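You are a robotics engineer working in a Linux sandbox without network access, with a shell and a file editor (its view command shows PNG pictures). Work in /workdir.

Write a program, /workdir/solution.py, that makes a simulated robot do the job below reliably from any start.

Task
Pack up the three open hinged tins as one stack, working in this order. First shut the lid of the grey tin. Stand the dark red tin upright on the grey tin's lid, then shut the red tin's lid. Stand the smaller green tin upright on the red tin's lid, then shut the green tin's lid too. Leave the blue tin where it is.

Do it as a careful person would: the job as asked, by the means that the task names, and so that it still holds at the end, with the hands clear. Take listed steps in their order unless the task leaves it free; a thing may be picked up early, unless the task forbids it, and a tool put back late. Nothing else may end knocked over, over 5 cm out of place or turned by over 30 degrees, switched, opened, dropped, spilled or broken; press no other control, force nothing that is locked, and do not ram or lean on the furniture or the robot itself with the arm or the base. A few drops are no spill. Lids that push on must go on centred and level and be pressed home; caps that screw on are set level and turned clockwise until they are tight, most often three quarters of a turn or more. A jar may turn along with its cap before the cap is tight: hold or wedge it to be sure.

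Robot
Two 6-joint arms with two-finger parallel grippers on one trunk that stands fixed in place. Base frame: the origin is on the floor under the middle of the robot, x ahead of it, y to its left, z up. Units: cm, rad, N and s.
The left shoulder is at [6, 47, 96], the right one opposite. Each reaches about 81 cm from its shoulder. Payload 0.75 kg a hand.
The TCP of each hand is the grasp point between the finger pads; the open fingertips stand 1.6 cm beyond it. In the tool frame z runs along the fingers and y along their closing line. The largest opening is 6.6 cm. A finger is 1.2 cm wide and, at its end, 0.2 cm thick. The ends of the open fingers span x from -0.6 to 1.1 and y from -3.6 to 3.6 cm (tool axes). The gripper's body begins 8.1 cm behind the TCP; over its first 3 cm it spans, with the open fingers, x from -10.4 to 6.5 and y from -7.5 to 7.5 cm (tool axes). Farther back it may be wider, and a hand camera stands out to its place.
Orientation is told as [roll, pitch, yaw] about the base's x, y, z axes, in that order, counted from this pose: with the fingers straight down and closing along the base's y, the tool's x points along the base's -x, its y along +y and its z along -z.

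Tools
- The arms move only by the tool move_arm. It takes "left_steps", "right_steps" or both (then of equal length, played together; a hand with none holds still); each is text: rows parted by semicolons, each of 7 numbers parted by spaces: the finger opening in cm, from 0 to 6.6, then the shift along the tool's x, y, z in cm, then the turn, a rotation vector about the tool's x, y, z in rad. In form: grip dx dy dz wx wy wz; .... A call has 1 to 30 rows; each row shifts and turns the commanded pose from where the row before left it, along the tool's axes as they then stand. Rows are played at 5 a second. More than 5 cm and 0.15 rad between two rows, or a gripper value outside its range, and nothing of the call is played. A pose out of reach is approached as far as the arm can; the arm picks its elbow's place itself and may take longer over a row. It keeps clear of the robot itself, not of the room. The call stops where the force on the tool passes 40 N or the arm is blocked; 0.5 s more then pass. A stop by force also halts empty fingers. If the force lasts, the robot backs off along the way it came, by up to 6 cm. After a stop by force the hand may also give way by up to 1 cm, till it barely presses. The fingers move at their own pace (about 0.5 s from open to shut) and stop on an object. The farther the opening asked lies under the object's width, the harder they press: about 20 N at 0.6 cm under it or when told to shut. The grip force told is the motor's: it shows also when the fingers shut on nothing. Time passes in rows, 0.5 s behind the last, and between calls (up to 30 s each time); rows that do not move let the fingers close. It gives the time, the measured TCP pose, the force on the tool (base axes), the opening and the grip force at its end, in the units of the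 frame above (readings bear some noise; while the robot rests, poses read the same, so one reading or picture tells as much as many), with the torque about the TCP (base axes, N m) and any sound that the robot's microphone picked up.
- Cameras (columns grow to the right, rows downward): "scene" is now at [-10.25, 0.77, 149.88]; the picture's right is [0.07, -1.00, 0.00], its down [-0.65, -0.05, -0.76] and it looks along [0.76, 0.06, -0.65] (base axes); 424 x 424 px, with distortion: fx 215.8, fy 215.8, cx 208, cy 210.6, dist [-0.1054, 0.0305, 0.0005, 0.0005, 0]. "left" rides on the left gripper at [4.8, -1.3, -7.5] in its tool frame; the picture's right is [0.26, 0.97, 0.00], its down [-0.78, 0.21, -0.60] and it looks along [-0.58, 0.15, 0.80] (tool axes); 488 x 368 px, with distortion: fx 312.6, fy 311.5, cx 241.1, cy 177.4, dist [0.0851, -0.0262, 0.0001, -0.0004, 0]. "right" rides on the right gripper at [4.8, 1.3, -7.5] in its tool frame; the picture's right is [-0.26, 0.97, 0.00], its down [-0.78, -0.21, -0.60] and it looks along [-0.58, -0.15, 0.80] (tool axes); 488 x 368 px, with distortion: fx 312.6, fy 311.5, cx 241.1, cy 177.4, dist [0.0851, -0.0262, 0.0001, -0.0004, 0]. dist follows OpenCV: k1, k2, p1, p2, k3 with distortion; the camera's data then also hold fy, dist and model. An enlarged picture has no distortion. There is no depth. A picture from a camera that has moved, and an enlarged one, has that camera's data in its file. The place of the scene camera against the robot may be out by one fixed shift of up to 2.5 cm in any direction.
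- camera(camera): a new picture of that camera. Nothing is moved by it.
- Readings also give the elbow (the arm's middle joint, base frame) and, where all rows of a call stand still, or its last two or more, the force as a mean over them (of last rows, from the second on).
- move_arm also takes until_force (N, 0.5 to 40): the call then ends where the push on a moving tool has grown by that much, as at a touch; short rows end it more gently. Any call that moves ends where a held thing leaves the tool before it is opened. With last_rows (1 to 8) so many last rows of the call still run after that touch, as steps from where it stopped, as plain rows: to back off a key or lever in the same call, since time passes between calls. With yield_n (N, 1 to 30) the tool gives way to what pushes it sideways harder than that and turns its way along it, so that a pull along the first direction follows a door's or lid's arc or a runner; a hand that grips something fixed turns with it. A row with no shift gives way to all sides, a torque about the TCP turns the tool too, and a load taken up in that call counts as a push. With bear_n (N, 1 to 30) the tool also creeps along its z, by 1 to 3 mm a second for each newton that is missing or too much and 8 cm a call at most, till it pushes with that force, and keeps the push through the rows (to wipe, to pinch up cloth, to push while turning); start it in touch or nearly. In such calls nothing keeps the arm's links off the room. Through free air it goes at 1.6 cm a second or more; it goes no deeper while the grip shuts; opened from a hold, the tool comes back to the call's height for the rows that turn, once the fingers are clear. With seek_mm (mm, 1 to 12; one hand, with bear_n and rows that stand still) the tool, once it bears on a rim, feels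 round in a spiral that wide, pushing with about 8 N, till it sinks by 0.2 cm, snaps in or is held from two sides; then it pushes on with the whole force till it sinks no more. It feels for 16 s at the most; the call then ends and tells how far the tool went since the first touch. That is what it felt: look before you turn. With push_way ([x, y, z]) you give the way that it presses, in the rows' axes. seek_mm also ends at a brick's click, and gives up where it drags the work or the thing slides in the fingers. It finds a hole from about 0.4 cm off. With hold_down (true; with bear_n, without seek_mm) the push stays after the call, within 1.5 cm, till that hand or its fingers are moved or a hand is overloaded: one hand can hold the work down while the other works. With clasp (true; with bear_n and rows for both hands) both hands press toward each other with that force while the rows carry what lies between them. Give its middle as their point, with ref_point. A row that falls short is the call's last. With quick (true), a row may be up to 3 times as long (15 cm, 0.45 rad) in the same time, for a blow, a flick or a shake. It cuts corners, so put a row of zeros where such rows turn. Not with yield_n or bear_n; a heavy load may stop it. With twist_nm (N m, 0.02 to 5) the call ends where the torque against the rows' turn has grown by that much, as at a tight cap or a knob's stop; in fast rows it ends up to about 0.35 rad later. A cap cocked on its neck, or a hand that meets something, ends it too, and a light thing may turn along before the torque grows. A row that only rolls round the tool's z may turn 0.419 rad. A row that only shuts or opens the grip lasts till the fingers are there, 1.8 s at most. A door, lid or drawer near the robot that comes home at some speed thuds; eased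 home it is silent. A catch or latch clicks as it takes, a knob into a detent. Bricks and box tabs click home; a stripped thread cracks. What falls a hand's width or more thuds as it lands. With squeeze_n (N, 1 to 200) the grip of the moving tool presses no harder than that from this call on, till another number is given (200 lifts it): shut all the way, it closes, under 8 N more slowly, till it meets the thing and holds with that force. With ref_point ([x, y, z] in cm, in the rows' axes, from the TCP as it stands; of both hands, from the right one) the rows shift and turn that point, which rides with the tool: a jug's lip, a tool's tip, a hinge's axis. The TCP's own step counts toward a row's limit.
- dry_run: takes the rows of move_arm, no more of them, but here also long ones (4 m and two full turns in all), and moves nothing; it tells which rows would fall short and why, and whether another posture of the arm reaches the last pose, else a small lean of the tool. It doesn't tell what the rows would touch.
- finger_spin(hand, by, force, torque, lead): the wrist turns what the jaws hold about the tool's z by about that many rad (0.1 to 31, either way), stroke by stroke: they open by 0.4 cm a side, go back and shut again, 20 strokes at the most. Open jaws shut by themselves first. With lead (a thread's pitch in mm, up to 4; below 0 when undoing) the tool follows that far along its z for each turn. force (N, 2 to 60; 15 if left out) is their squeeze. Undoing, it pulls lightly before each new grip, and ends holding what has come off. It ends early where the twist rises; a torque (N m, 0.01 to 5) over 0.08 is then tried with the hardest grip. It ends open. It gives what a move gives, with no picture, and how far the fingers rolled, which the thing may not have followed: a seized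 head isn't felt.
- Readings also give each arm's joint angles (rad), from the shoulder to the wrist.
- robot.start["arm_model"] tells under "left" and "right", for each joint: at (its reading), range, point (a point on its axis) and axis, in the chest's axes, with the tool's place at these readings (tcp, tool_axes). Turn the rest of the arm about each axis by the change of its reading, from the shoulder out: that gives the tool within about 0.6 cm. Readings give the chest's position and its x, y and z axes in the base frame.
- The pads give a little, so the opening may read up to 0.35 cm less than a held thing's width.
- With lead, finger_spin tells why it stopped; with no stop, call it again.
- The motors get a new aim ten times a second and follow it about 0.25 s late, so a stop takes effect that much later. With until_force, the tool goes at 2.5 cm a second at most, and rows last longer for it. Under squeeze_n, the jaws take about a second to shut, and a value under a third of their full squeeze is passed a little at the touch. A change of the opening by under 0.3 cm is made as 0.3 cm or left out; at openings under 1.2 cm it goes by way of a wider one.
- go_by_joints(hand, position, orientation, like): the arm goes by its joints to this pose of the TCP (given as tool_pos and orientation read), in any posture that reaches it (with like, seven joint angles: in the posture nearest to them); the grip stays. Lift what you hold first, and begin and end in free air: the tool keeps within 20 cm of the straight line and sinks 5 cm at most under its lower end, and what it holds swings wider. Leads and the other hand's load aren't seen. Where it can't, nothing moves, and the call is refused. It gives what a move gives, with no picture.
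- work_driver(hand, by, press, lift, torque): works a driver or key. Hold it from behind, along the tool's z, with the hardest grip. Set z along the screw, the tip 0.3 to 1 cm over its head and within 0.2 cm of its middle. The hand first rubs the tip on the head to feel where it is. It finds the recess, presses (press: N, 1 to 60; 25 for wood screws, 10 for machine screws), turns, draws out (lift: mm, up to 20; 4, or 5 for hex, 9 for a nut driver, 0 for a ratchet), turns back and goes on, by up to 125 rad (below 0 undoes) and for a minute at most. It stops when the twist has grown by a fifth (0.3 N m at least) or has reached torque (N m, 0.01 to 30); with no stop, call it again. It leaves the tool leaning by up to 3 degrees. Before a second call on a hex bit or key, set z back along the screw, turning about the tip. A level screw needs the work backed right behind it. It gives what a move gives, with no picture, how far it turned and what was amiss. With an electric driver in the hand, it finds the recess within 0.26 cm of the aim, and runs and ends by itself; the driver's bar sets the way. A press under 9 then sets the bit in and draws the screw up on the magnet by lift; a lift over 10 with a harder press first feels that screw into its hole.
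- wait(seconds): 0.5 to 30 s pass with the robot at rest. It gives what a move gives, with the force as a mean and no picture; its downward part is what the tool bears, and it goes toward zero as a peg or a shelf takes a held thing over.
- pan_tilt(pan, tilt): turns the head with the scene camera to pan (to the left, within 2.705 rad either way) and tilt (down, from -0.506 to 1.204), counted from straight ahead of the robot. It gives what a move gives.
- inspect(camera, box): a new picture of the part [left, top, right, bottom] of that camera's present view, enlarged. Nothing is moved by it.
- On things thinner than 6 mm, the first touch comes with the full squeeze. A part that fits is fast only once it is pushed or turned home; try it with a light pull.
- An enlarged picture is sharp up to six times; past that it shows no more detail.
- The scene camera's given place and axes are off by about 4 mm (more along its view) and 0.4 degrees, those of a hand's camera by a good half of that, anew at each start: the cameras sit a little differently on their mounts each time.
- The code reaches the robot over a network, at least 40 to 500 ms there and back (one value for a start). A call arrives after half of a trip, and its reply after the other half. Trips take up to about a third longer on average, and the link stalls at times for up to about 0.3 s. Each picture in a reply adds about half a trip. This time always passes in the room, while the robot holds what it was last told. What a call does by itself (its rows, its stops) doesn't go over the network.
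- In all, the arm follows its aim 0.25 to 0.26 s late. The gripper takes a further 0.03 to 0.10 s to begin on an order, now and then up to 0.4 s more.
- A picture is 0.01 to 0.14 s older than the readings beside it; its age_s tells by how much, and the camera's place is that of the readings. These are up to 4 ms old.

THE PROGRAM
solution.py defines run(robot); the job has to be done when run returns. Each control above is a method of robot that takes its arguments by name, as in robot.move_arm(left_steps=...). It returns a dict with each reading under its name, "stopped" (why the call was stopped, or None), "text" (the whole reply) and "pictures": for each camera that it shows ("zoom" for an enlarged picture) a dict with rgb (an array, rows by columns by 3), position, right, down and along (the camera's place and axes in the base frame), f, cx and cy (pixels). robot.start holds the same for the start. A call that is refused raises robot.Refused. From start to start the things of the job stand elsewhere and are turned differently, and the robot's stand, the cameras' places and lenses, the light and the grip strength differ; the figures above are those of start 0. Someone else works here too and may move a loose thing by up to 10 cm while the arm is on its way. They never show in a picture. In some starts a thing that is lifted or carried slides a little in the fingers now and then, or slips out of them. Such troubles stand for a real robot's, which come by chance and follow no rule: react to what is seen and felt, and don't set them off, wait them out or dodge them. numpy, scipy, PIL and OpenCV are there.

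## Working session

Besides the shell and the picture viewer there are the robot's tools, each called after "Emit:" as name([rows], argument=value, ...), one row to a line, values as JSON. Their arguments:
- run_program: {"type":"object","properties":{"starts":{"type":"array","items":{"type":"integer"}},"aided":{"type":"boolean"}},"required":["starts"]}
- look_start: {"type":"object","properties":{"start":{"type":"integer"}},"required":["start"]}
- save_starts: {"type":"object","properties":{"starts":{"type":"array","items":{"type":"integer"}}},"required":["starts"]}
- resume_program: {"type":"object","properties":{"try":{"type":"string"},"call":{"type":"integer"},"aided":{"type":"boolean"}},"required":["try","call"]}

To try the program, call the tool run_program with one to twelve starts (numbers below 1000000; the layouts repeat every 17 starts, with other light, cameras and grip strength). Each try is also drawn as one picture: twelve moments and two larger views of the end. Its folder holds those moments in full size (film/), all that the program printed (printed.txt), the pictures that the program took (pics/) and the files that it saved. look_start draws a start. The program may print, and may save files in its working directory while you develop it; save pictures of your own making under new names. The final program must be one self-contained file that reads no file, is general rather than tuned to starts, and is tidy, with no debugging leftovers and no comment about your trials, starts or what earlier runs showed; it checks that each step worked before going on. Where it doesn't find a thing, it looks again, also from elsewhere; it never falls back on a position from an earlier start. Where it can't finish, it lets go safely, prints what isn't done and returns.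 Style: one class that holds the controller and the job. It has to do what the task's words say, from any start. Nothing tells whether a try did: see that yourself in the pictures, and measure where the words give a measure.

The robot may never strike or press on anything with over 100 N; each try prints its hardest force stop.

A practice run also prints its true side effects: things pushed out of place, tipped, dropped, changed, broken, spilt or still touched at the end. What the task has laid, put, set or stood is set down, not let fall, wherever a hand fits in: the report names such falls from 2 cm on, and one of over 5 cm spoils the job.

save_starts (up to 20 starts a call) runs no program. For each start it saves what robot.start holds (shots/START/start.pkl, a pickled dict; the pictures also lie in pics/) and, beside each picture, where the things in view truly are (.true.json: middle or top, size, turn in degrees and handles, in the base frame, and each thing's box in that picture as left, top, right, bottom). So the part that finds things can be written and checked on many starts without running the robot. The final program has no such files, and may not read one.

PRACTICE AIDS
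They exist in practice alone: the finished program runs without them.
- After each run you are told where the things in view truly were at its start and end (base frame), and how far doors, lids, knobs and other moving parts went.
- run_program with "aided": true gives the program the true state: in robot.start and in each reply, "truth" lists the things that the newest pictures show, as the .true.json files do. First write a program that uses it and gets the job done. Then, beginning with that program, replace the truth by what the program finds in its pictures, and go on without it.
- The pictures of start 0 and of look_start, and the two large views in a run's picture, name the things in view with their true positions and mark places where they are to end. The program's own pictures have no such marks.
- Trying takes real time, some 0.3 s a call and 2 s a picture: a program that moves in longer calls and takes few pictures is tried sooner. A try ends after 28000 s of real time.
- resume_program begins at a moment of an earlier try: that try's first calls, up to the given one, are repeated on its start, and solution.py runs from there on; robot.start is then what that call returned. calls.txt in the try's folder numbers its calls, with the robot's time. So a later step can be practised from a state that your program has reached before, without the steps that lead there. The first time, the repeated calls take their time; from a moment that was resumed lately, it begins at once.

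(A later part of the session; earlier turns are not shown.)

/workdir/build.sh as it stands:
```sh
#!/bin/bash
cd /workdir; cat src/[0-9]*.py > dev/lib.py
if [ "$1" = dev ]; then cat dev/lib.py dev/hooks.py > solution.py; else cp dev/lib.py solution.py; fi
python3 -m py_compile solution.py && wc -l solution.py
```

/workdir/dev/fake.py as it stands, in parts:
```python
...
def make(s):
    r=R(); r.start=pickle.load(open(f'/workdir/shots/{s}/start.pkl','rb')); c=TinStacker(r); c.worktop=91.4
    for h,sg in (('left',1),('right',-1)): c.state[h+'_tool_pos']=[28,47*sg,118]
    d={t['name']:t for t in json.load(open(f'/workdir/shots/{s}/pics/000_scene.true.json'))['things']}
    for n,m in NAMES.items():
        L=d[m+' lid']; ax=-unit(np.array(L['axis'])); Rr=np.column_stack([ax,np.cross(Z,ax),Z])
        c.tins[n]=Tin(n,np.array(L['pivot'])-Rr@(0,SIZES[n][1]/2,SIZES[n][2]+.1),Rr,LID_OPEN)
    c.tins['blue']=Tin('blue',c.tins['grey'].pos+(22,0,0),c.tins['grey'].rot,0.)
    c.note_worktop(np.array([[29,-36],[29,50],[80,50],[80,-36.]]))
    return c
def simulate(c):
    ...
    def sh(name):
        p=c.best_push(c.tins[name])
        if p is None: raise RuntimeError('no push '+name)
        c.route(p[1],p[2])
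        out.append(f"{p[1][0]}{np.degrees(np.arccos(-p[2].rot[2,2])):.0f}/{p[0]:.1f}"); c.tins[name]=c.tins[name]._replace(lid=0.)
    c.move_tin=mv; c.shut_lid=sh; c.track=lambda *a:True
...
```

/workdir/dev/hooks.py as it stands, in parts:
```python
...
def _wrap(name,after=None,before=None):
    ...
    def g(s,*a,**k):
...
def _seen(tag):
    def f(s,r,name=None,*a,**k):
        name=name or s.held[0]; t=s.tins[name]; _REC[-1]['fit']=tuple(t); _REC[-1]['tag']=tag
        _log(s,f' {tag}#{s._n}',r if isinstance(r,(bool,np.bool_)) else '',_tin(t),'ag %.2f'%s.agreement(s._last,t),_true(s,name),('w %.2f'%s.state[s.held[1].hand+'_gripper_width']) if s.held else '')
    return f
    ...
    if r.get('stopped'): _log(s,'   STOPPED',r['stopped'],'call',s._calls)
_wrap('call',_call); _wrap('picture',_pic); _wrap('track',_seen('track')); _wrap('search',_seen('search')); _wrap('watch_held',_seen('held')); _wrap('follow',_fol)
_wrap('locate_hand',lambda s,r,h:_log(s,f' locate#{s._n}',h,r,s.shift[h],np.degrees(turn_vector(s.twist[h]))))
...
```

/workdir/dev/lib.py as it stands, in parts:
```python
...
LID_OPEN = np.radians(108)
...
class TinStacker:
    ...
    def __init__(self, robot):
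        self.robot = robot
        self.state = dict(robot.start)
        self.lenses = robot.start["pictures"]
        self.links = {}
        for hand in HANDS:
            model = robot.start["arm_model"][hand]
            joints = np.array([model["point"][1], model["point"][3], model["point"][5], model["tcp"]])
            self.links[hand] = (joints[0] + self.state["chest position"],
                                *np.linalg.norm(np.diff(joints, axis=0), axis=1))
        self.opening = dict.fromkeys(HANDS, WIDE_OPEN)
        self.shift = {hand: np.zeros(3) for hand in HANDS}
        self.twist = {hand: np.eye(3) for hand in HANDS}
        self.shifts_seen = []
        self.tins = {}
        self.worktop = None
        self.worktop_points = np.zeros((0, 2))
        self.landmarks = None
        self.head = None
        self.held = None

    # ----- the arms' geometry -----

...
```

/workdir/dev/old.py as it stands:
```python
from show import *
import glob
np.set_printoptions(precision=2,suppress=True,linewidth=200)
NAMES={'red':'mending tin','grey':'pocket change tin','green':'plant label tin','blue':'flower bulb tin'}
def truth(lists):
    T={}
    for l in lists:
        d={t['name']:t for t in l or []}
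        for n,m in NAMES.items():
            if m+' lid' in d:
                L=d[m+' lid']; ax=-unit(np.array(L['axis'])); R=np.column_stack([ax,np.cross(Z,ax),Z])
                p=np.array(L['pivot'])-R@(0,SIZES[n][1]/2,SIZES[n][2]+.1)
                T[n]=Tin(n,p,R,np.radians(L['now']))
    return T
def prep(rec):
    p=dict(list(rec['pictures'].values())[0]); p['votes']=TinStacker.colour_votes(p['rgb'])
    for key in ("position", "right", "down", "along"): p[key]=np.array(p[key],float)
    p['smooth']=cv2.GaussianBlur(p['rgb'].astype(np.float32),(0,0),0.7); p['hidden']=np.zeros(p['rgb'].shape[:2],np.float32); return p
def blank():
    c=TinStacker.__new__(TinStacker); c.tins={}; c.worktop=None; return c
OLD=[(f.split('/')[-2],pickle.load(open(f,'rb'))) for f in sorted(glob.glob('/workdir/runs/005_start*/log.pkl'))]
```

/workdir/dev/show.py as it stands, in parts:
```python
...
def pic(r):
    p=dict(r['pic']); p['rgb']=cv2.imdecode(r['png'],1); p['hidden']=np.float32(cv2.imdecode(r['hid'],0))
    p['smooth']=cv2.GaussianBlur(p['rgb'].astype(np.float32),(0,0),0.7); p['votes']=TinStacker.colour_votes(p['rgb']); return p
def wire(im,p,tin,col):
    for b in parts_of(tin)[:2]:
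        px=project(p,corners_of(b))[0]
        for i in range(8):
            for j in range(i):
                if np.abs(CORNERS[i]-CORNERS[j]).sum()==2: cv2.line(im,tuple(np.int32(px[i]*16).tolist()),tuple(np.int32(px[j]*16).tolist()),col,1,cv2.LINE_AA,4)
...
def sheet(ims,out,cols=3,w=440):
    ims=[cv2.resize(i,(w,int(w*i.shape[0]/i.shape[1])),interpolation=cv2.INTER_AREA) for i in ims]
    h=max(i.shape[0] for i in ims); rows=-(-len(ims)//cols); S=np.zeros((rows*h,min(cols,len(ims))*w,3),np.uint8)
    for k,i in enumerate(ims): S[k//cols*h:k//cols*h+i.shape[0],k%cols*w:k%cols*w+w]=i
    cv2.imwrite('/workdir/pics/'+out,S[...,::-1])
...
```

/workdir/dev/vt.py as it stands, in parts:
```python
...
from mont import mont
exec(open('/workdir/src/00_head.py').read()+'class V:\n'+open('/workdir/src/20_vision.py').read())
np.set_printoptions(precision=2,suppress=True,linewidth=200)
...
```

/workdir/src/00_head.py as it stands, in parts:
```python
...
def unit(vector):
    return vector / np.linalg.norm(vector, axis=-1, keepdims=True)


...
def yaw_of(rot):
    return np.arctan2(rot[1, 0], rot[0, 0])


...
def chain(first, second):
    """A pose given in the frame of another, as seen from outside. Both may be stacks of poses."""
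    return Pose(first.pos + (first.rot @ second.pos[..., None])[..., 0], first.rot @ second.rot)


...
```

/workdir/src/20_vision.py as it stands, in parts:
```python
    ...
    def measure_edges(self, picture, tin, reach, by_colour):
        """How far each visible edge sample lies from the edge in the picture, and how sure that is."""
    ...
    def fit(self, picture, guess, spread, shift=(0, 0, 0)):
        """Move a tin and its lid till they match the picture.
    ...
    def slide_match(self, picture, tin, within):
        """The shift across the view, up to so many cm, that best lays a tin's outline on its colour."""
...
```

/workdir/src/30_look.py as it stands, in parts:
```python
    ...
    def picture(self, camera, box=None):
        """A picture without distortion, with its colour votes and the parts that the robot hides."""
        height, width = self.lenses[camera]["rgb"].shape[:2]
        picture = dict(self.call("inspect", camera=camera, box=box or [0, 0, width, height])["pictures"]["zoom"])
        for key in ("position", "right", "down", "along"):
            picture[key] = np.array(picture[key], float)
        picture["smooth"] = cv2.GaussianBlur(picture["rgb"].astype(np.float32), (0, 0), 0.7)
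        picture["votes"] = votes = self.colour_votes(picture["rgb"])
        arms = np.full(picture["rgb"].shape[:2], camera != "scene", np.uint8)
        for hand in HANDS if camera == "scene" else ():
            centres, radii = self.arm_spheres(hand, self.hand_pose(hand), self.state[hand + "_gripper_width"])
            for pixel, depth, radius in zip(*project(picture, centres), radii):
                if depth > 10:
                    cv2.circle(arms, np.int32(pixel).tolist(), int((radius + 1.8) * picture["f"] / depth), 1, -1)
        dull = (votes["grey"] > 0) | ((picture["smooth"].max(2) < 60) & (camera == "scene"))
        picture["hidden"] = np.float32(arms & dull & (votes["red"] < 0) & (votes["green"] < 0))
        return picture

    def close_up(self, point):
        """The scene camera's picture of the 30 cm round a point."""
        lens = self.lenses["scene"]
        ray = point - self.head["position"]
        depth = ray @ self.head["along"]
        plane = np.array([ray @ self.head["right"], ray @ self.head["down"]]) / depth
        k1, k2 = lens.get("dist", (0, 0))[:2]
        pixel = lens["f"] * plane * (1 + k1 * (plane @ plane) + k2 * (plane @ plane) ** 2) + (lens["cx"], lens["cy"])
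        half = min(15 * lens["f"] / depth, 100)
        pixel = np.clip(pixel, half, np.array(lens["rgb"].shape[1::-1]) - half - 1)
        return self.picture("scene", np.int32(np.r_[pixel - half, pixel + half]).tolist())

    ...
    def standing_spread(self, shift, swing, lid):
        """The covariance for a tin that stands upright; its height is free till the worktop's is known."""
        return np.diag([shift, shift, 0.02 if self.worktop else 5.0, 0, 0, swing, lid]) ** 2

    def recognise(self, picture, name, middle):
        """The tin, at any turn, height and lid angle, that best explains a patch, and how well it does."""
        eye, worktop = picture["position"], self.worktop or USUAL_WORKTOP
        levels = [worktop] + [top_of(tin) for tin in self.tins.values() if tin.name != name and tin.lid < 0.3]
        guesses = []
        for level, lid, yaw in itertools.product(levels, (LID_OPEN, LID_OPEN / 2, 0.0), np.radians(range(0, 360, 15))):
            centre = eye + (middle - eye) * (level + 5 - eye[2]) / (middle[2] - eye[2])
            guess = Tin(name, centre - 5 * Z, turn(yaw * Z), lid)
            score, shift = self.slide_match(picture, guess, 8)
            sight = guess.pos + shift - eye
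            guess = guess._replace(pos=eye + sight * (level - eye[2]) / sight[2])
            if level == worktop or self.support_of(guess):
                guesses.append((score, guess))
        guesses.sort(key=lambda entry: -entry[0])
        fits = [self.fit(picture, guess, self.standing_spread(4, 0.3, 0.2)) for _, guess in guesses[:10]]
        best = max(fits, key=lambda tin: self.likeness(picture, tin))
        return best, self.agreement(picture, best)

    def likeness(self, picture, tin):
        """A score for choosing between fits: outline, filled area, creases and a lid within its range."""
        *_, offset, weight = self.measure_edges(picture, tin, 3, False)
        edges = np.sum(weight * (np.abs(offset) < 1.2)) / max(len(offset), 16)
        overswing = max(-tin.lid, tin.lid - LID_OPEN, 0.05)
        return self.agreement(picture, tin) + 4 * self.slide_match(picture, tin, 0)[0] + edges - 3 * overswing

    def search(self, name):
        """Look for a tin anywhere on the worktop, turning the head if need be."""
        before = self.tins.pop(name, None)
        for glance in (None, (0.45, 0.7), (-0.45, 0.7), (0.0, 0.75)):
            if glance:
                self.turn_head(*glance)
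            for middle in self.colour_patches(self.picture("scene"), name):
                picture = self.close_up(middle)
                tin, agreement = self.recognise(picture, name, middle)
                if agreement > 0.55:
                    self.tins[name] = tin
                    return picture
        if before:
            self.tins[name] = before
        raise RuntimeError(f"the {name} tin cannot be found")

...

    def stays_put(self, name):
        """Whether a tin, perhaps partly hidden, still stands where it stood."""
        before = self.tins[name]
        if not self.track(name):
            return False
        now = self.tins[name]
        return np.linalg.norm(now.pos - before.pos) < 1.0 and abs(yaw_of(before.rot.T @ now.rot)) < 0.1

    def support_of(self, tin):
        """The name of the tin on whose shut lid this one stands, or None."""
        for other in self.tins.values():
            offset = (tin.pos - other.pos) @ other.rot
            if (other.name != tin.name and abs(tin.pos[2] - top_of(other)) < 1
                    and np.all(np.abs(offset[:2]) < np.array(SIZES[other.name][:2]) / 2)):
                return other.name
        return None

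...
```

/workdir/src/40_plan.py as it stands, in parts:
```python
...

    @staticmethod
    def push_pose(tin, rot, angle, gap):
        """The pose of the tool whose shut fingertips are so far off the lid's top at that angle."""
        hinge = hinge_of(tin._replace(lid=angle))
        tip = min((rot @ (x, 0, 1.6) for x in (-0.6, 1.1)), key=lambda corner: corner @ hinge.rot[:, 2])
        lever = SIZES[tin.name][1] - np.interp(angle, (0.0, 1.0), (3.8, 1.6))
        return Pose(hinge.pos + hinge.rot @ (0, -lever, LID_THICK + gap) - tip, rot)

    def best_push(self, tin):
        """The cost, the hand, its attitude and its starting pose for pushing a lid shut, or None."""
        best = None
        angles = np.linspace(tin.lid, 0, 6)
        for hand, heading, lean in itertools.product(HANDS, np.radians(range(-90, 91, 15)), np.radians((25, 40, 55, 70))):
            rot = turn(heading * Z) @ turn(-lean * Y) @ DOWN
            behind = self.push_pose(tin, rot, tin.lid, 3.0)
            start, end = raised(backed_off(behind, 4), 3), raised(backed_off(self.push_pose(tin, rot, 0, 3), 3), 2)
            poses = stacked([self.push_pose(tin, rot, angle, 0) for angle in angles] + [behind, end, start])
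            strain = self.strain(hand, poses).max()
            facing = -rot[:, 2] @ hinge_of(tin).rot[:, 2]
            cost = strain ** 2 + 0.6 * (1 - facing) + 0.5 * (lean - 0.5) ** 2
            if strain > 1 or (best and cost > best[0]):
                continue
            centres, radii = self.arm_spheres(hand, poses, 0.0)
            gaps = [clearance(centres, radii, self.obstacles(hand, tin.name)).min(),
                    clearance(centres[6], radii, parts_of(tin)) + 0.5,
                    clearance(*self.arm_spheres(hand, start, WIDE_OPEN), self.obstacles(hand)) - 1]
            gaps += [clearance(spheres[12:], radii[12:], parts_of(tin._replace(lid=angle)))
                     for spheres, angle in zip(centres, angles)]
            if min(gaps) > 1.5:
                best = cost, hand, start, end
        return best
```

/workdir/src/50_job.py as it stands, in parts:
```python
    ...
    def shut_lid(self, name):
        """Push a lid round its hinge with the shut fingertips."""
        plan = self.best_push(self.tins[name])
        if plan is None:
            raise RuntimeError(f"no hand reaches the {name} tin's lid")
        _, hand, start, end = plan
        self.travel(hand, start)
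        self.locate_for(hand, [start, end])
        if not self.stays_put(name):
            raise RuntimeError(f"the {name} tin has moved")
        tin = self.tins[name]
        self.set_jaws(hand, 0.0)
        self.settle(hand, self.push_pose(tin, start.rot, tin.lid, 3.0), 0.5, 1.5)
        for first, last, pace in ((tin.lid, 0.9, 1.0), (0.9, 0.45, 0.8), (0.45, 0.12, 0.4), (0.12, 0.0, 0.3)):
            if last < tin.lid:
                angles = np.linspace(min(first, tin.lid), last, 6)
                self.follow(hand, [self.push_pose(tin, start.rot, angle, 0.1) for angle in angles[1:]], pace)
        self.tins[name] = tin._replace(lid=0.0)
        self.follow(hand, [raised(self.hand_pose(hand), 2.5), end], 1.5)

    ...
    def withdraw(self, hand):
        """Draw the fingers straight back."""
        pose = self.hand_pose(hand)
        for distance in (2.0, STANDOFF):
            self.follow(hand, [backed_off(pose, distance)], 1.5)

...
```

View /workdir/pics/s.png

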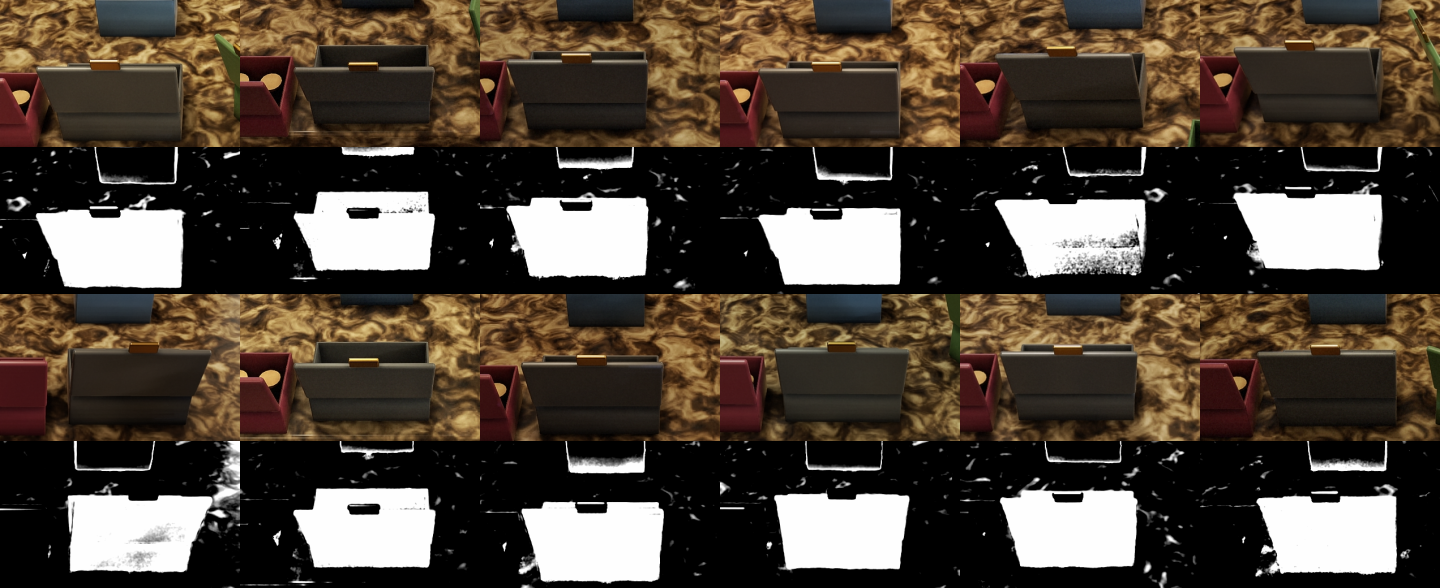

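```bash
cd /workdir && python3 - <<'E'
def sub(p,old,new,cnt=1):
    s=open(p).read(); assert s.count(old)>=1,(p,old); open(p,'w').write(s.replace(old,new) if cnt==0 else s.replace(old,new,cnt))
open('dev/ed.py','w').write('''def sub(p,old,new):
    p='/workdir/src/'+p; s=open(p).read(); assert s.count(old)==1,(p,s.count(old),old); open(p,'w').write(s.replace(old,new))
def between(p,a,b,new):
    p='/workdir/src/'+p; s=open(p).read(); assert s.count(a)==1,(p,a); i=s.index(a); j=s.index(b,i) if b else len(s); open(p,'w').write(s[:i]+new+s[j:])
''')
E
cd dev; python3 - <<'E'
from ed import *
between('20_vision.py','    @staticmethod\n    def colour_votes','    @staticmethod\n    def outline_mask','''    @staticmethod
    def colour_votes(rgb, worktop_hue=None):
        """For each tin a map from -1 to 1 of how much a pixel has its colour; and the worktop's hue."""
        soft = cv2.GaussianBlur(rgb.astype(np.float32), (0, 0), 1.0)
        red, green, blue = np.moveaxis(np.log(soft + 3), 2, 0)
        rosy, warm = red - green, green - blue
        yellow = warm + rosy / 2
        votes = {"red": (rosy - 0.55 * warm - 0.33) / 0.1,
                 "green": np.minimum(0.09 - rosy, (warm - rosy - 0.36) / 1.5) / 0.06,
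                 "blue": np.minimum((-0.06 - rosy - warm) / 0.08, (soft[..., 2] - 25) / 8)}
        coloured = np.maximum.reduce(list(votes.values()))
        if worktop_hue is None:
            worktop = (coloured < 0) & (yellow > 0.4)
            worktop_hue = np.median(yellow[worktop]) if worktop.any() else 0.7
        limit = worktop_hue * np.interp(soft.mean(2), (45, 110), (0.71, 0.58))
        votes["grey"] = np.minimum((limit - yellow) / 0.08, -coloured)
        votes = {name: np.clip(vote, -1, 1).astype(np.float32) for name, vote in votes.items()}
        near_blue = cv2.dilate(cv2.erode(votes["blue"], np.ones((5, 5))), np.ones((25, 25)))
        votes["blue"] = np.maximum(votes["blue"], np.minimum(near_blue, votes["grey"] + votes["blue"] + 1))
        return votes, worktop_hue

''')
sub('30_look.py','''        picture["votes"] = votes = self.colour_votes(picture["rgb"])
''','''        is_overview = camera == "scene" and box is None
        votes, hue = self.colour_votes(picture["rgb"], self.worktop_hue if is_overview else None)
        picture["votes"] = votes
        if box:
            self.worktop_hue = hue
''')
sub('00_head.py','''        self.worktop = None
''','''        self.worktop = None
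        self.worktop_hue = None
''')
sub('30_look.py','''    def close_up(self, point):
        """The scene camera's picture of the 30 cm round a point."""''','''    def close_up(self, point, radius=15):
        """The scene camera's picture of what lies round a point."""''')
sub('30_look.py','half = min(15 * lens','half = min(radius * lens')
sub('30_look.py','score, shift = self.slide_match(picture, guess, 8)','score, shift = self.slide_match(picture, guess, 12)')
sub('30_look.py','''        """The tin, at any turn, height and lid angle, that best explains a patch, and how well it does."""''','''        """The tin, at any turn, height and lid angle, that best explains a patch."""''')
sub('30_look.py','''        best = max(fits, key=lambda tin: self.likeness(picture, tin))
        return best, self.agreement(picture, best)
''','''        return max(fits, key=lambda tin: self.likeness(picture, tin))
''')
sub('30_look.py','''                picture = self.close_up(middle)
                tin, agreement = self.recognise(picture, name, middle)
                if agreement > 0.55:
''','''                tin = self.recognise(self.close_up(middle, 21), name, middle)
                picture = self.close_up(tin.pos + 5 * Z)
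                tin = self.recognise(picture, name, tin.pos + 5 * Z)
                if self.agreement(picture, tin) > 0.55:
''')
between('30_look.py','    def stays_put','    def support_of','''    def has_moved(self, name):
        """Whether what the hand leaves in sight of a tin says that it has been moved.

        An alarm is not raised twice over a tin that has since been found in the same place.
        """
        before = self.tins[name]
        picture = self.close_up(before.pos + 5 * Z)
        now = self.fit(picture, before, self.standing_spread(1.0, 0.1, 0.02))
        *_, offset, weight = self.measure_edges(picture, now, 7, True)
        amiss = np.sum((np.abs(offset) > 2.5) | (weight < 0.25))
        moved = (amiss > max(5, 0.5 * len(offset)) or np.linalg.norm(now.pos - before.pos) > 0.8
                 or abs(yaw_of(before.rot.T @ now.rot)) > 0.08)
        if not moved or np.linalg.norm(self.last_alarm - before.pos) < 0.5:
            return False
        self.last_alarm = before.pos
        return True

''')
sub('00_head.py','''        self.held = None
''','''        self.held = None
        self.last_alarm = np.zeros(3)
''')
sub('50_job.py','''        if not self.stays_put(name):
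            raise RuntimeError(f"the {name} tin has moved")
        tin = self.tins[name]
''','''        if self.has_moved(name):
            raise RuntimeError(f"the {name} tin has moved")
        tin = self.tins[name]
''')
sub('50_job.py','''            if not self.stays_put(name):
                self.withdraw(hand)
                raise RuntimeError(f"the {name} tin has moved")
            pose = chain(self.tins[name], grip.hold)
''','''            if self.has_moved(name):
                self.withdraw(hand)
                raise RuntimeError(f"the {name} tin has moved")
''')
sub('40_plan.py','''            cost = strain ** 2 + 0.6 * (1 - facing) + 0.5 * (lean - 0.5) ** 2
''','''            sight = unit(tin.pos - self.head["position"])
            hiding = max(sight @ rot[:, 2] - 0.7, 0)
            cost = strain ** 2 + 0.6 * (1 - facing) + 0.5 * (lean - 0.5) ** 2 + 1.5 * hiding
''')
E
cd ..; sed -i "s/p\['votes'\]=TinStacker.colour_votes(p\['rgb'\])/p['votes']=TinStacker.colour_votes(p['rgb'])[0]/" dev/show.py dev/old.py
sed -i "s/c.worktop=91.4$/c.worktop=91.4; c.head=dict(position=np.array([-10,0,150.]))/" dev/fake.py
python3 - <<'E'
s=open('/workdir/dev/hooks.py').read()
s=s.replace("_wrap('search',_seen('search'));","_wrap('search',_seen('search')); _wrap('has_moved',_seen('moved?'));")
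open('/workdir/dev/hooks.py','w').write(s)
s=open('/workdir/dev/fake.py').read()
s=s.replace('''out.append(f"{p[1][0]}{np.degrees(np.arccos(-p[2].rot[2,2])):.0f}/{p[0]:.1f}")''','''out.append(f"{p[1][0]}{np.degrees(np.arccos(-p[2].rot[2,2])):.0f}h{np.degrees(np.arctan2(p[2].rot[1,2],p[2].rot[0,2])):.0f}/{p[0]:.1f}")''')
open('/workdir/dev/fake.py','w').write(s)
E
./build.sh dev; cd dev; python3 fake.py | sed 's/\[[^]]*\]/./g' | paste - - -; python3 - <<'E'
from old import *
for run,L in OLD:
    T=truth([r['truth'] for r in L]); o=[]
    for i,n in ((1,'red'),(2,'grey'),(3,'green')):
        p=prep(L[i]); c=blank(); g=T[n]; t=c.recognise(p,n,g.pos+5*Z); o.append(f"{n} {t.pos-g.pos} {np.degrees(yaw_of(g.rot.T@t.rot)):.1f} {np.degrees(t.lid):.0f} ag {c.agreement(p,t):.2f}")
    print(run[4:],*o)
E
```

```text
1122 solution.py
0 l55h0/0.3 . l55h0/0.3 . . l55h-15/0.4 2s	1 l55h0/0.3 . l70h0/0.4 . . l70h0/0.4 2s	2 l55h0/0.3 . l55h-15/0.4 . l55h-15/0.4 1s
3 l55h0/0.3 . l55h0/0.4 . . l70h0/0.4 2s	4 l55h0/0.4 . l55h-15/0.4 . . l70h-15/0.4 2s	5 l55h0/0.3 . l55h-15/0.4 . . l70h-15/0.4 2s
6 l55h0/0.3 . l55h-15/0.4 . . l70h0/0.4 2s	7 l55h0/0.3 . l55h0/0.3 . . l55h-15/0.4 2s	8 l55h0/0.3 . l55h0/0.3 . . l70h0/0.4 2s
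9 r55h0/0.3 . r55h15/0.4 . r70h0/0.5 1s	10 l55h0/0.3 . l55h-15/0.4 . l55h-15/0.4 1s	11 l70h0/0.4 . l70h-15/0.4 . . l70h-15/0.4 2s
12 l55h0/0.3 . l70h0/0.4 . l70h0/0.4 1s	13 l55h0/0.3 . l55h0/0.3 . l70h0/0.4 1s	14 r70h15/0.4 . l70h-15/0.6 . . r70h30/0.9 2s
15 l55h0/0.4 . l55h-15/0.4 . l70h-15/0.4 1s	16 l55h0/0.4 . l55h-15/0.4 . . l70h-15/0.5 2s	Traceback (most recent call last):
  File "<stdin>", line 31, in <module>
  File "/workdir/dev/ed.py", line 2, in sub
    p='/workdir/src/'+p; s=open(p).read(); assert s.count(old)==1,(p,s.count(old),old); open(p,'w').write(s.replace(old,new))
                                                  ^^^^^^^^^^^^^^^
AssertionError: ('/workdir/src/00_head.py', 0, '        self.worktop = None\n')
Traceback (most recent call last):
  File "<stdin>", line 5, in <module>
AttributeError: 'tuple' object has no attribute 'pos'
```

```bash
cd /workdir/dev; grep -n "self.worktop = None" ../src/*; python3 - <<'E'
from ed import *
sub('10_arm.py','''        self.worktop = None
''','''        self.worktop = None
        self.worktop_hue = None
''')
sub('30_look.py','''    def close_up(self, point):
        """The scene camera's picture of the 30 cm round a point."""''','''    def close_up(self, point, radius=15):
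        """The scene camera's picture of what lies round a point."""''')
sub('30_look.py','half = min(15 * lens','half = min(radius * lens')
sub('30_look.py','score, shift = self.slide_match(picture, guess, 8)','score, shift = self.slide_match(picture, guess, 12)')
sub('30_look.py','''        """The tin, at any turn, height and lid angle, that best explains a patch, and how well it does."""''','''        """The tin, at any turn, height and lid angle, that best explains a patch."""''')
sub('30_look.py','''        best = max(fits, key=lambda tin: self.likeness(picture, tin))
        return best, self.agreement(picture, best)
''','''        return max(fits, key=lambda tin: self.likeness(picture, tin))
''')
sub('30_look.py','''                picture = self.close_up(middle)
                tin, agreement = self.recognise(picture, name, middle)
                if agreement > 0.55:
''','''                tin = self.recognise(self.close_up(middle, 21), name, middle)
                picture = self.close_up(tin.pos + 5 * Z)
                tin = self.recognise(picture, name, tin.pos + 5 * Z)
                if self.agreement(picture, tin) > 0.55:
''')
between('30_look.py','    def stays_put','    def support_of','''    def has_moved(self, name):
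        """Whether what the hand leaves in sight of a tin says that it has been moved.

        An alarm is not raised twice over a tin that has since been found in the same place.
        """
        before = self.tins[name]
        picture = self.close_up(before.pos + 5 * Z)
        now = self.fit(picture, before, self.standing_spread(1.0, 0.1, 0.02))
        *_, offset, weight = self.measure_edges(picture, now, 7, True)
        amiss = np.sum((np.abs(offset) > 2.5) | (weight < 0.25))
        moved = (amiss > max(5, 0.5 * len(offset)) or np.linalg.norm(now.pos - before.pos) > 0.8
                 or abs(yaw_of(before.rot.T @ now.rot)) > 0.08)
        if not moved or np.linalg.norm(self.last_alarm - before.pos) < 0.5:
            return False
        self.last_alarm = before.pos
        return True

''')
sub('10_arm.py','''        self.held = None
''','''        self.held = None
        self.last_alarm = np.zeros(3)
''')
sub('50_job.py','''        if not self.stays_put(name):
            raise RuntimeError(f"the {name} tin has moved")
        tin = self.tins[name]
''','''        if self.has_moved(name):
            raise RuntimeError(f"the {name} tin has moved")
        tin = self.tins[name]
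''')
sub('50_job.py','''            if not self.stays_put(name):
                self.withdraw(hand)
                raise RuntimeError(f"the {name} tin has moved")
            pose = chain(self.tins[name], grip.hold)
''','''            if self.has_moved(name):
                self.withdraw(hand)
                raise RuntimeError(f"the {name} tin has moved")
''')
sub('40_plan.py','''            cost = strain ** 2 + 0.6 * (1 - facing) + 0.5 * (lean - 0.5) ** 2
''','''            hiding = max(unit(tin.pos - self.head["position"]) @ rot[:, 2] - 0.7, 0)
            cost = strain ** 2 + 0.6 * (1 - facing) + 0.5 * (lean - 0.5) ** 2 + 1.5 * hiding
''')
E
cd ..; ./build.sh dev; cd dev; python3 fake.py | sed 's/\[[^]]*\]/./g' | paste - - -; python3 - <<'E'
from old import *
for run,L in OLD:
    T=truth([r['truth'] for r in L]); o=[]
    for i,n in ((1,'red'),(2,'grey'),(3,'green')):
        p=prep(L[i]); c=blank(); g=T[n]; t=c.recognise(p,n,g.pos+5*Z); o.append(f"{n} {t.pos-g.pos} {np.degrees(yaw_of(g.rot.T@t.rot)):.1f} {np.degrees(t.lid):.0f} ag {c.agreement(p,t):.2f}")
    print(run[4:],*o)
E
```

```text
../src/10_arm.py:24:        self.worktop = None
1133 solution.py
0 l70h0/0.6 . l40h-60/0.6 . . l55h-30/0.6 2s	1 l70h0/0.7 . l70h0/0.7 . . l55h-45/0.6 2s	2 l70h0/0.6 . l70h-30/0.6 . l70h-30/0.6 1s
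3 l70h0/0.7 . l40h-45/0.7 . . l55h-45/0.6 2s	4 l70h0/0.7 . l70h-15/0.7 . . l55h-45/0.6 2s	5 l70h0/0.6 . l70h-15/0.6 . . l70h-15/0.7 2s
6 l70h0/0.7 . l55h-15/0.7 . . l55h-45/0.6 2s	7 l40h-15/0.7 . l40h-45/0.6 . . l55h-45/0.5 2s	8 l70h0/0.7 . l40h-45/0.7 . . l55h-45/0.5 2s
9 r40h45/0.7 . r55h15/0.7 . r55h45/0.6 1s	10 l70h0/0.6 . l70h-30/0.6 . l70h-30/0.6 1s	11 l70h0/0.7 . l70h-15/0.7 . . l70h-15/0.7 2s
12 l70h0/0.7 . l70h0/0.7 . l55h-45/0.6 1s	13 l40h-30/0.7 . l40h-45/0.7 . l55h-45/0.5 1s	14 r70h15/0.7 . l70h-15/1.0 . . r70h30/1.1 2s
15 l70h0/0.7 . l70h-15/0.7 . l55h-45/0.6 1s	16 l70h0/0.7 . l55h-15/0.7 . . l55h-45/0.7 2s	
start18 red [-0.6   0.61  0.27] -0.1 107 ag 0.85 grey [-0.91  0.11  0.56] 0.2 108 ag 0.97 green [-0.68 -0.07  0.36] 0.5 108 ag 0.92
start19 red [ 1.8  -0.72 -0.14] 0.6 107 ag 0.93 grey [ 2.03 -0.8  -0.36] 0.1 107 ag 0.90 green [ 1.93 -1.18  0.01] 0.4 109 ag 1.00
start21 red [0.57 2.15 1.06] 0.4 108 ag 0.87 grey [0.62 1.93 1.02] -0.0 108 ag 0.90 green [0.83 1.71 1.05] -0.4 108 ag 0.82
start23 red [-0.16  0.66 -0.06] -0.0 107 ag 0.93 grey [ 0.01  0.36 -0.18] 0.0 107 ag 1.00 green [ 0.29 -0.07 -0.36] 0.2 108 ag 0.81
start24 red [ 2.4   1.35 -0.58] 1.5 106 ag 0.65 grey [1.27 0.15 0.59] 0.5 107 ag 0.60 green [ 1.6  -0.22  0.32] 0.5 108 ag 0.96
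start25 red [2.58 1.14 0.65] -0.3 107 ag 0.77 grey [1.8  0.48 1.31] -0.2 108 ag 0.80 green [ 4.69 -0.07 -1.64] 179.5 -1 ag 0.90
start26 red [ 1.4  -0.88  0.3 ] 0.1 108 ag 0.87 grey [ 0.89 -1.04  0.69] -0.6 107 ag 0.92 green [ 1.07 -1.41  0.38] -0.2 107 ag 1.00
start27 red [ 0.96 -0.91  0.29] -0.1 107 ag 0.91 grey [ 1.1  -1.03  0.16] 0.7 107 ag 0.90 green [ 1.02 -1.42  0.38] -0.4 107 ag 1.00
start28 red [-1.05  0.53  0.68] -0.1 107 ag 0.89 grey [-1.22  0.32  0.76] 0.1 107 ag 0.98 green [-0.73 -0.    0.48] 1.0 107 ag 0.88
start31 red [ 2.37  0.18 -0.22] -0.4 108 ag 0.90 grey [ 2.09 -0.01 -0.07] -0.6 107 ag 1.00 green [ 2.43 -0.41 -0.42] -0.7 108 ag 1.00
start32 red [ 2.32  1.36 -0.36] -0.0 107 ag 0.87 grey [ 2.51  1.12 -0.52] 0.4 108 ag 0.95 green [ 2.51  0.68 -0.49] -0.1 108 ag 1.00
start33 red [ 0.58 -1.51  0.63] 0.3 108 ag 0.78 grey [ 0.68 -1.66  0.62] 0.1 107 ag 0.94 green [ 0.49 -1.91  0.78] -0.0 108 ag 1.00
```

```bash
cd /workdir/dev; python3 - <<'E'
from old import *
ims=[]
for run,L in OLD:
    if run[-2:] not in('25','24'): continue
    T=truth([r['truth'] for r in L]); n,i=('green',3) if run[-2:]=='25' else ('red',1)
    p=prep(L[i]); c=blank(); g=T[n]; t=c.recognise(p,n,g.pos+5*Z); t2=c.fit(p,g,c.standing_spread(3,.05,.02),c.slide_match(p,g,4)[1])
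    for q in (t,t2):
        im=p['rgb'].copy(); wire(im,p,q,(0,255,255)); ims.append(im)
        *_, offset, weight = c.measure_edges(p, q, 3, False)
        print(n,q.pos-g.pos,c.likeness(p,q),c.agreement(p,q),c.slide_match(p,q,0)[0],np.sum(weight * (np.abs(offset) < 1.2)) / max(len(offset), 16))
    ims.append(np.uint8(np.dstack([127+127*p['votes'][n]]*3)))
sheet(ims,'s.png',3,400)
E
```

```text
red [ 2.4   1.35 -0.58] 4.319684091354439 0.6521739130434783 0.8679786 0.3455958869291254
red [1.07 0.34 0.59] 4.322058604358358 0.6595744680851063 0.84417593 0.43578039710699285
green [ 4.69 -0.07 -1.64] 4.3456919539979 0.9 0.81206125 0.3474469531586665
green [1.79 0.37 1.23] 4.162485006883317 0.7659574468085106 0.7707853 0.4633864715890891
```

View /workdir/pics/s.png

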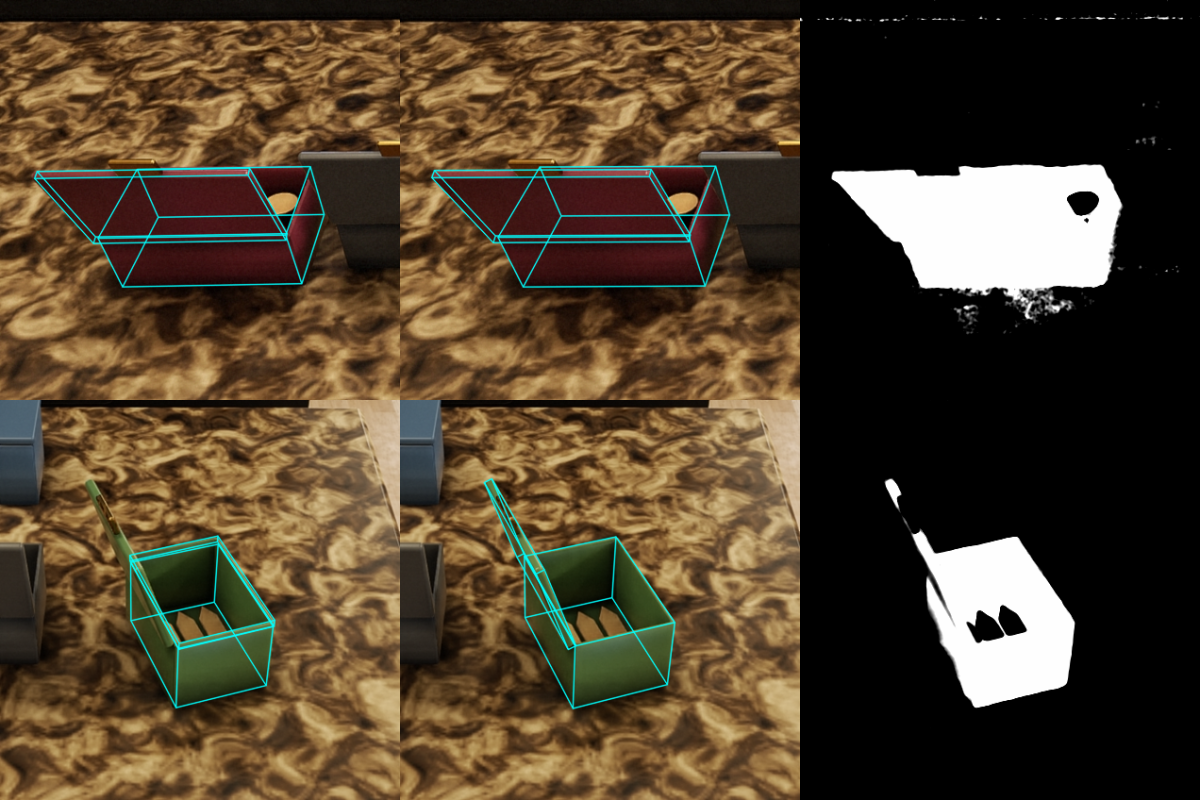

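```bash
cd /workdir/dev; python3 - <<'E'
from ed import *
sub('30_look.py','''    def recognise(self, picture, name, middle):
        """The tin, at any turn, height and lid angle, that best explains a patch."""''','''    def recognise(self, picture, name, middle, lids):
        """The tin, at any turn and height, that best explains a patch; the first lid angle is the expected one."""''')
sub('30_look.py','itertools.product(levels, (LID_OPEN, LID_OPEN / 2, 0.0), np','itertools.product(levels, lids, np')
sub('30_look.py','''                guesses.append((score, guess))
''','''                guesses.append((score + 0.05 * (lid == lids[0]), guess))
''')
sub('30_look.py','''        return max(fits, key=lambda tin: self.likeness(picture, tin))
''','''        return max(fits, key=lambda tin: self.likeness(picture, tin) + 0.35 * (abs(tin.lid - lids[0]) < 0.2))
''')
sub('30_look.py','''        before = self.tins.pop(name, None)
''','''        before = self.tins.pop(name, None)
        lids = [0.0 if name == "blue" else LID_OPEN]
        if before:
            lids = [before.lid] + [lid for lid in np.linspace(0, LID_OPEN, 4) if abs(lid - before.lid) > 0.2]
''')
sub('30_look.py','self.close_up(middle, 21), name, middle)','self.close_up(middle, 21), name, middle, lids)')
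sub('30_look.py','name, tin.pos + 5 * Z)\n','name, tin.pos + 5 * Z, lids)\n')
sub('40_plan.py','''            if min(gaps) > 1.5:
                best = cost, hand, start, end
''','''            cost += 0.2 * max(3.5 - min(gaps), 0)
            if min(gaps) > 1.5 and not (best and cost > best[0]):
                best = cost, hand, start, end
''')
sub('40_plan.py','cost = strain ** 2 + 0.6 * (1 - facing) + 0.5 * (lean - 0.5) ** 2 + 1.5 * hiding','cost = strain ** 2 + 0.5 * (1 - facing) + 0.7 * (lean - 0.5) ** 2 + 1.5 * hiding')
E
cd ..; ./build.sh dev; cd dev; python3 fake.py | sed 's/\[[^]]*\]/./g' | paste - - -
```

```text
1137 solution.py
0 l55h15/0.8 . l40h-30/0.7 . . l55h-30/0.7 2s	1 l40h-30/0.8 . l55h-15/0.8 . . l55h-30/0.7 2s	2 r70h15/0.8 . l55h-15/0.7 . l55h-30/0.7 1s
3 l55h15/0.9 . l55h-15/0.7 . . l55h-30/0.7 2s	4 l40h-30/0.9 . l55h-15/0.7 . . l70h-15/0.8 2s	5 r70h15/0.8 . l55h-15/0.7 . . l55h-30/0.7 2s
6 l40h-30/0.9 . l55h-15/0.7 . . l55h-30/0.7 2s	7 l55h15/0.8 . l40h-30/0.6 . . l55h-15/0.7 2s	8 l40h-30/0.8 . l40h-30/0.7 . . l55h-30/0.7 2s
9 r40h30/0.7 . r55h15/0.7 . r55h30/0.8 1s	10 r70h15/0.8 . l55h-15/0.7 . l55h-30/0.7 1s	11 l70h0/1.0 . l55h-15/0.8 . . l70h-15/0.8 2s
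12 l40h-30/0.8 . l55h-15/0.8 . l55h-30/0.7 1s	13 l55h15/0.8 . l40h-30/0.7 . l55h-30/0.7 1s	14 r70h15/0.9 . l70h-15/1.1 . . r70h30/1.4 2s
15 l40h-30/0.9 . l55h-15/0.8 . l70h-15/0.8 1s	16 l40h-30/0.9 . l55h-15/0.7 . . l55h-30/0.8 2s	
```

Emit:
run_program(starts=[0,2], aided=true)

```text
start 0: the program ran to its end; ended at 174 s after 161 calls; force stops 0; side effects: none; picture: runs/007_start0/film.png
truly, at the start (base frame, cm): pocket change tin lid middle [34.6, 10.0, 101.4], turned to 108.0 degrees (shut 0.0, open 108.0); mending tin middle [38.9, 28.0, 94.2], turned 90.0 degrees; mending tin lid middle [32.6, 28.0, 101.4], turned to 108.0 degrees (shut 0.0, open 108.0); plant label tin middle [36.0, -15.5, 94.7], turned -87.0 degrees; plant label tin lid middle [41.6, -15.2, 101.9], turned to 108.0 degrees (shut 0.0, open 108.0); thread spool middle [40.2, 27.4, 93.6], turned 83.0 degrees; thread spool middle [40.2, 23.1, 93.6], turned 97.0 degrees; plant label middle [37.7, -15.3, 92.0], turned -87.0 degrees; pocket change tin middle [40.9, 10.0, 94.2], turned 90.0 degrees
truly, at the end (base frame, cm): pocket change tin lid middle [41.1, 10.0, 97.3], turned to -0.0 degrees (shut 0.0, open 108.0); mending tin middle [41.2, 10.0, 100.5], turned 90.0 degrees; mending tin lid middle [41.4, 10.0, 103.6], turned to -0.0 degrees (shut 0.0, open 108.0); plant label tin middle [36.0, -15.5, 94.7], turned -87.0 degrees; plant label tin lid middle [41.6, -15.2, 101.9], turned to 108.0 degrees (shut 0.0, open 108.0); plant label middle [37.7, -15.3, 92.0], turned -87.0 degrees; thread spool middle [42.5, 9.4, 99.9], turned 84.0 degrees
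truly, parts that move: pocket change tin lid turns from 0 (shut) to 108 (open) degrees: 108 at the start, -0 to 108 on the way, -0 at the end; mending tin lid turns from 0 (shut) to 108 (open) degrees: 108 at the start, -0 to 108 on the way, -0 at the end; plant label tin lid turns from 0 (shut) to 108 (open) degrees: 108 at the start, 108 to 108 on the way, 108 at the end; flower bulb tin lid turns from 0 (shut) to 108 (open) degrees: -0 at the start, -0 to -0 on the way, -0 at the end; food box cabinet drawer slides from 0 (shut) to 392 (open) mm: 0 at the start, 0 to 0 on the way, 0 at the end; pan cabinet drawer slides from 0 (shut) to 392 (open) mm: 0 at the start, 0 to 0 on the way, 0 at the end
Setback: no hand can bring the green tin to the red one
Setback: no hand can bring the green tin to the red one
Setback: no hand can bring the green tin to the red one
Setback: no hand can bring the green tin to the red one
Setback: no hand can bring the green tin to the red one
Setback: no hand can bring the green tin to the red one
Setback: no hand can bring the green tin to the red one
Setback: no hand can bring the green tin to the red one
Setback: no hand can bring the green tin to the red one
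Setback: no hand can bring the green tin to the red one
Setback: no hand can bring the green tin to the red one
Setback: no hand can bring the green tin to the red one
Setback: no hand can bring the green tin to the red one
Setback: no hand can bring the green tin to the red one
Setback: no hand can bring the green tin to the red one
Setback: no hand can bring the green tin to the red one
Not done: stand the green tin on the red one; shut the green tin

start 2: the program ran to its end; ended at 186 s after 158 calls; force stops 0; side effects: none; picture: runs/007_start2/film.png
truly, at the start (base frame, cm): pocket change tin lid middle [27.5, 5.0, 101.4], turned to 108.0 degrees (shut 0.0, open 108.0); mending tin middle [31.8, 23.0, 94.2], turned 90.0 degrees; mending tin lid middle [25.5, 23.0, 101.4], turned to 108.0 degrees (shut 0.0, open 108.0); plant label tin middle [39.6, -15.3, 94.7], turned -14.0 degrees; plant label tin lid middle [40.9, -9.8, 101.9], turned to 108.0 degrees (shut 0.0, open 108.0); thread spool middle [33.1, 18.1, 93.6], turned 97.0 degrees; thread spool middle [33.1, 22.4, 93.6], turned 83.0 degrees; pocket change tin middle [33.8, 5.0, 94.2], turned 90.0 degrees; brass token middle [35.7, 8.2, 92.0], turned 86.0 degrees; brass token middle [35.6, 4.1, 92.0], turned 93.0 degrees; brass token middle [35.4, 0.4, 92.0], turned 90.0 degrees; flower bulb tin lid middle [56.0, 5.0, 98.4], turned to -0.0 degrees (shut 0.0, open 108.0); plant label middle [38.9, -17.5, 92.0], turned -14.0 degrees; plant label middle [39.4, -15.6, 92.0], turned -13.0 degrees; flower bulb tin middle [55.8, 5.0, 94.7], turned 90.0 degrees; plant label middle [39.9, -13.6, 92.0], turned -14.0 degrees
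truly, at the end (base frame, cm): pocket change tin lid middle [34.0, 5.0, 97.3], turned to -0.0 degrees (shut 0.0, open 108.0); mending tin middle [33.9, 4.8, 100.5], turned 89.0 degrees; mending tin lid middle [34.1, 4.8, 103.6], turned to -0.0 degrees (shut 0.0, open 108.0); plant label tin middle [34.2, 3.6, 107.3], turned 88.0 degrees; plant label tin lid middle [34.4, 3.6, 110.9], turned to -0.0 degrees (shut 0.0, open 108.0)
truly, parts that move: pocket change tin lid turns from 0 (shut) to 108 (open) degrees: 108 at the start, -0 to 108 on the way, -0 at the end; mending tin lid turns from 0 (shut) to 108 (open) degrees: 108 at the start, -0 to 108 on the way, -0 at the end; plant label tin lid turns from 0 (shut) to 108 (open) degrees: 108 at the start, -0 to 108 on the way, -0 at the end; flower bulb tin lid turns from 0 (shut) to 108 (open) degrees: -0 at the start, -0 to -0 on the way, -0 at the end; pan cabinet drawer slides from 0 (shut) to 392 (open) mm: 0 at the start, 0 to 0 on the way, 0 at the end; food box cabinet drawer slides from 0 (shut) to 392 (open) mm: 0 at the start, 0 to 0 on the way, 0 at the end
The three tins are stacked and shut.
```

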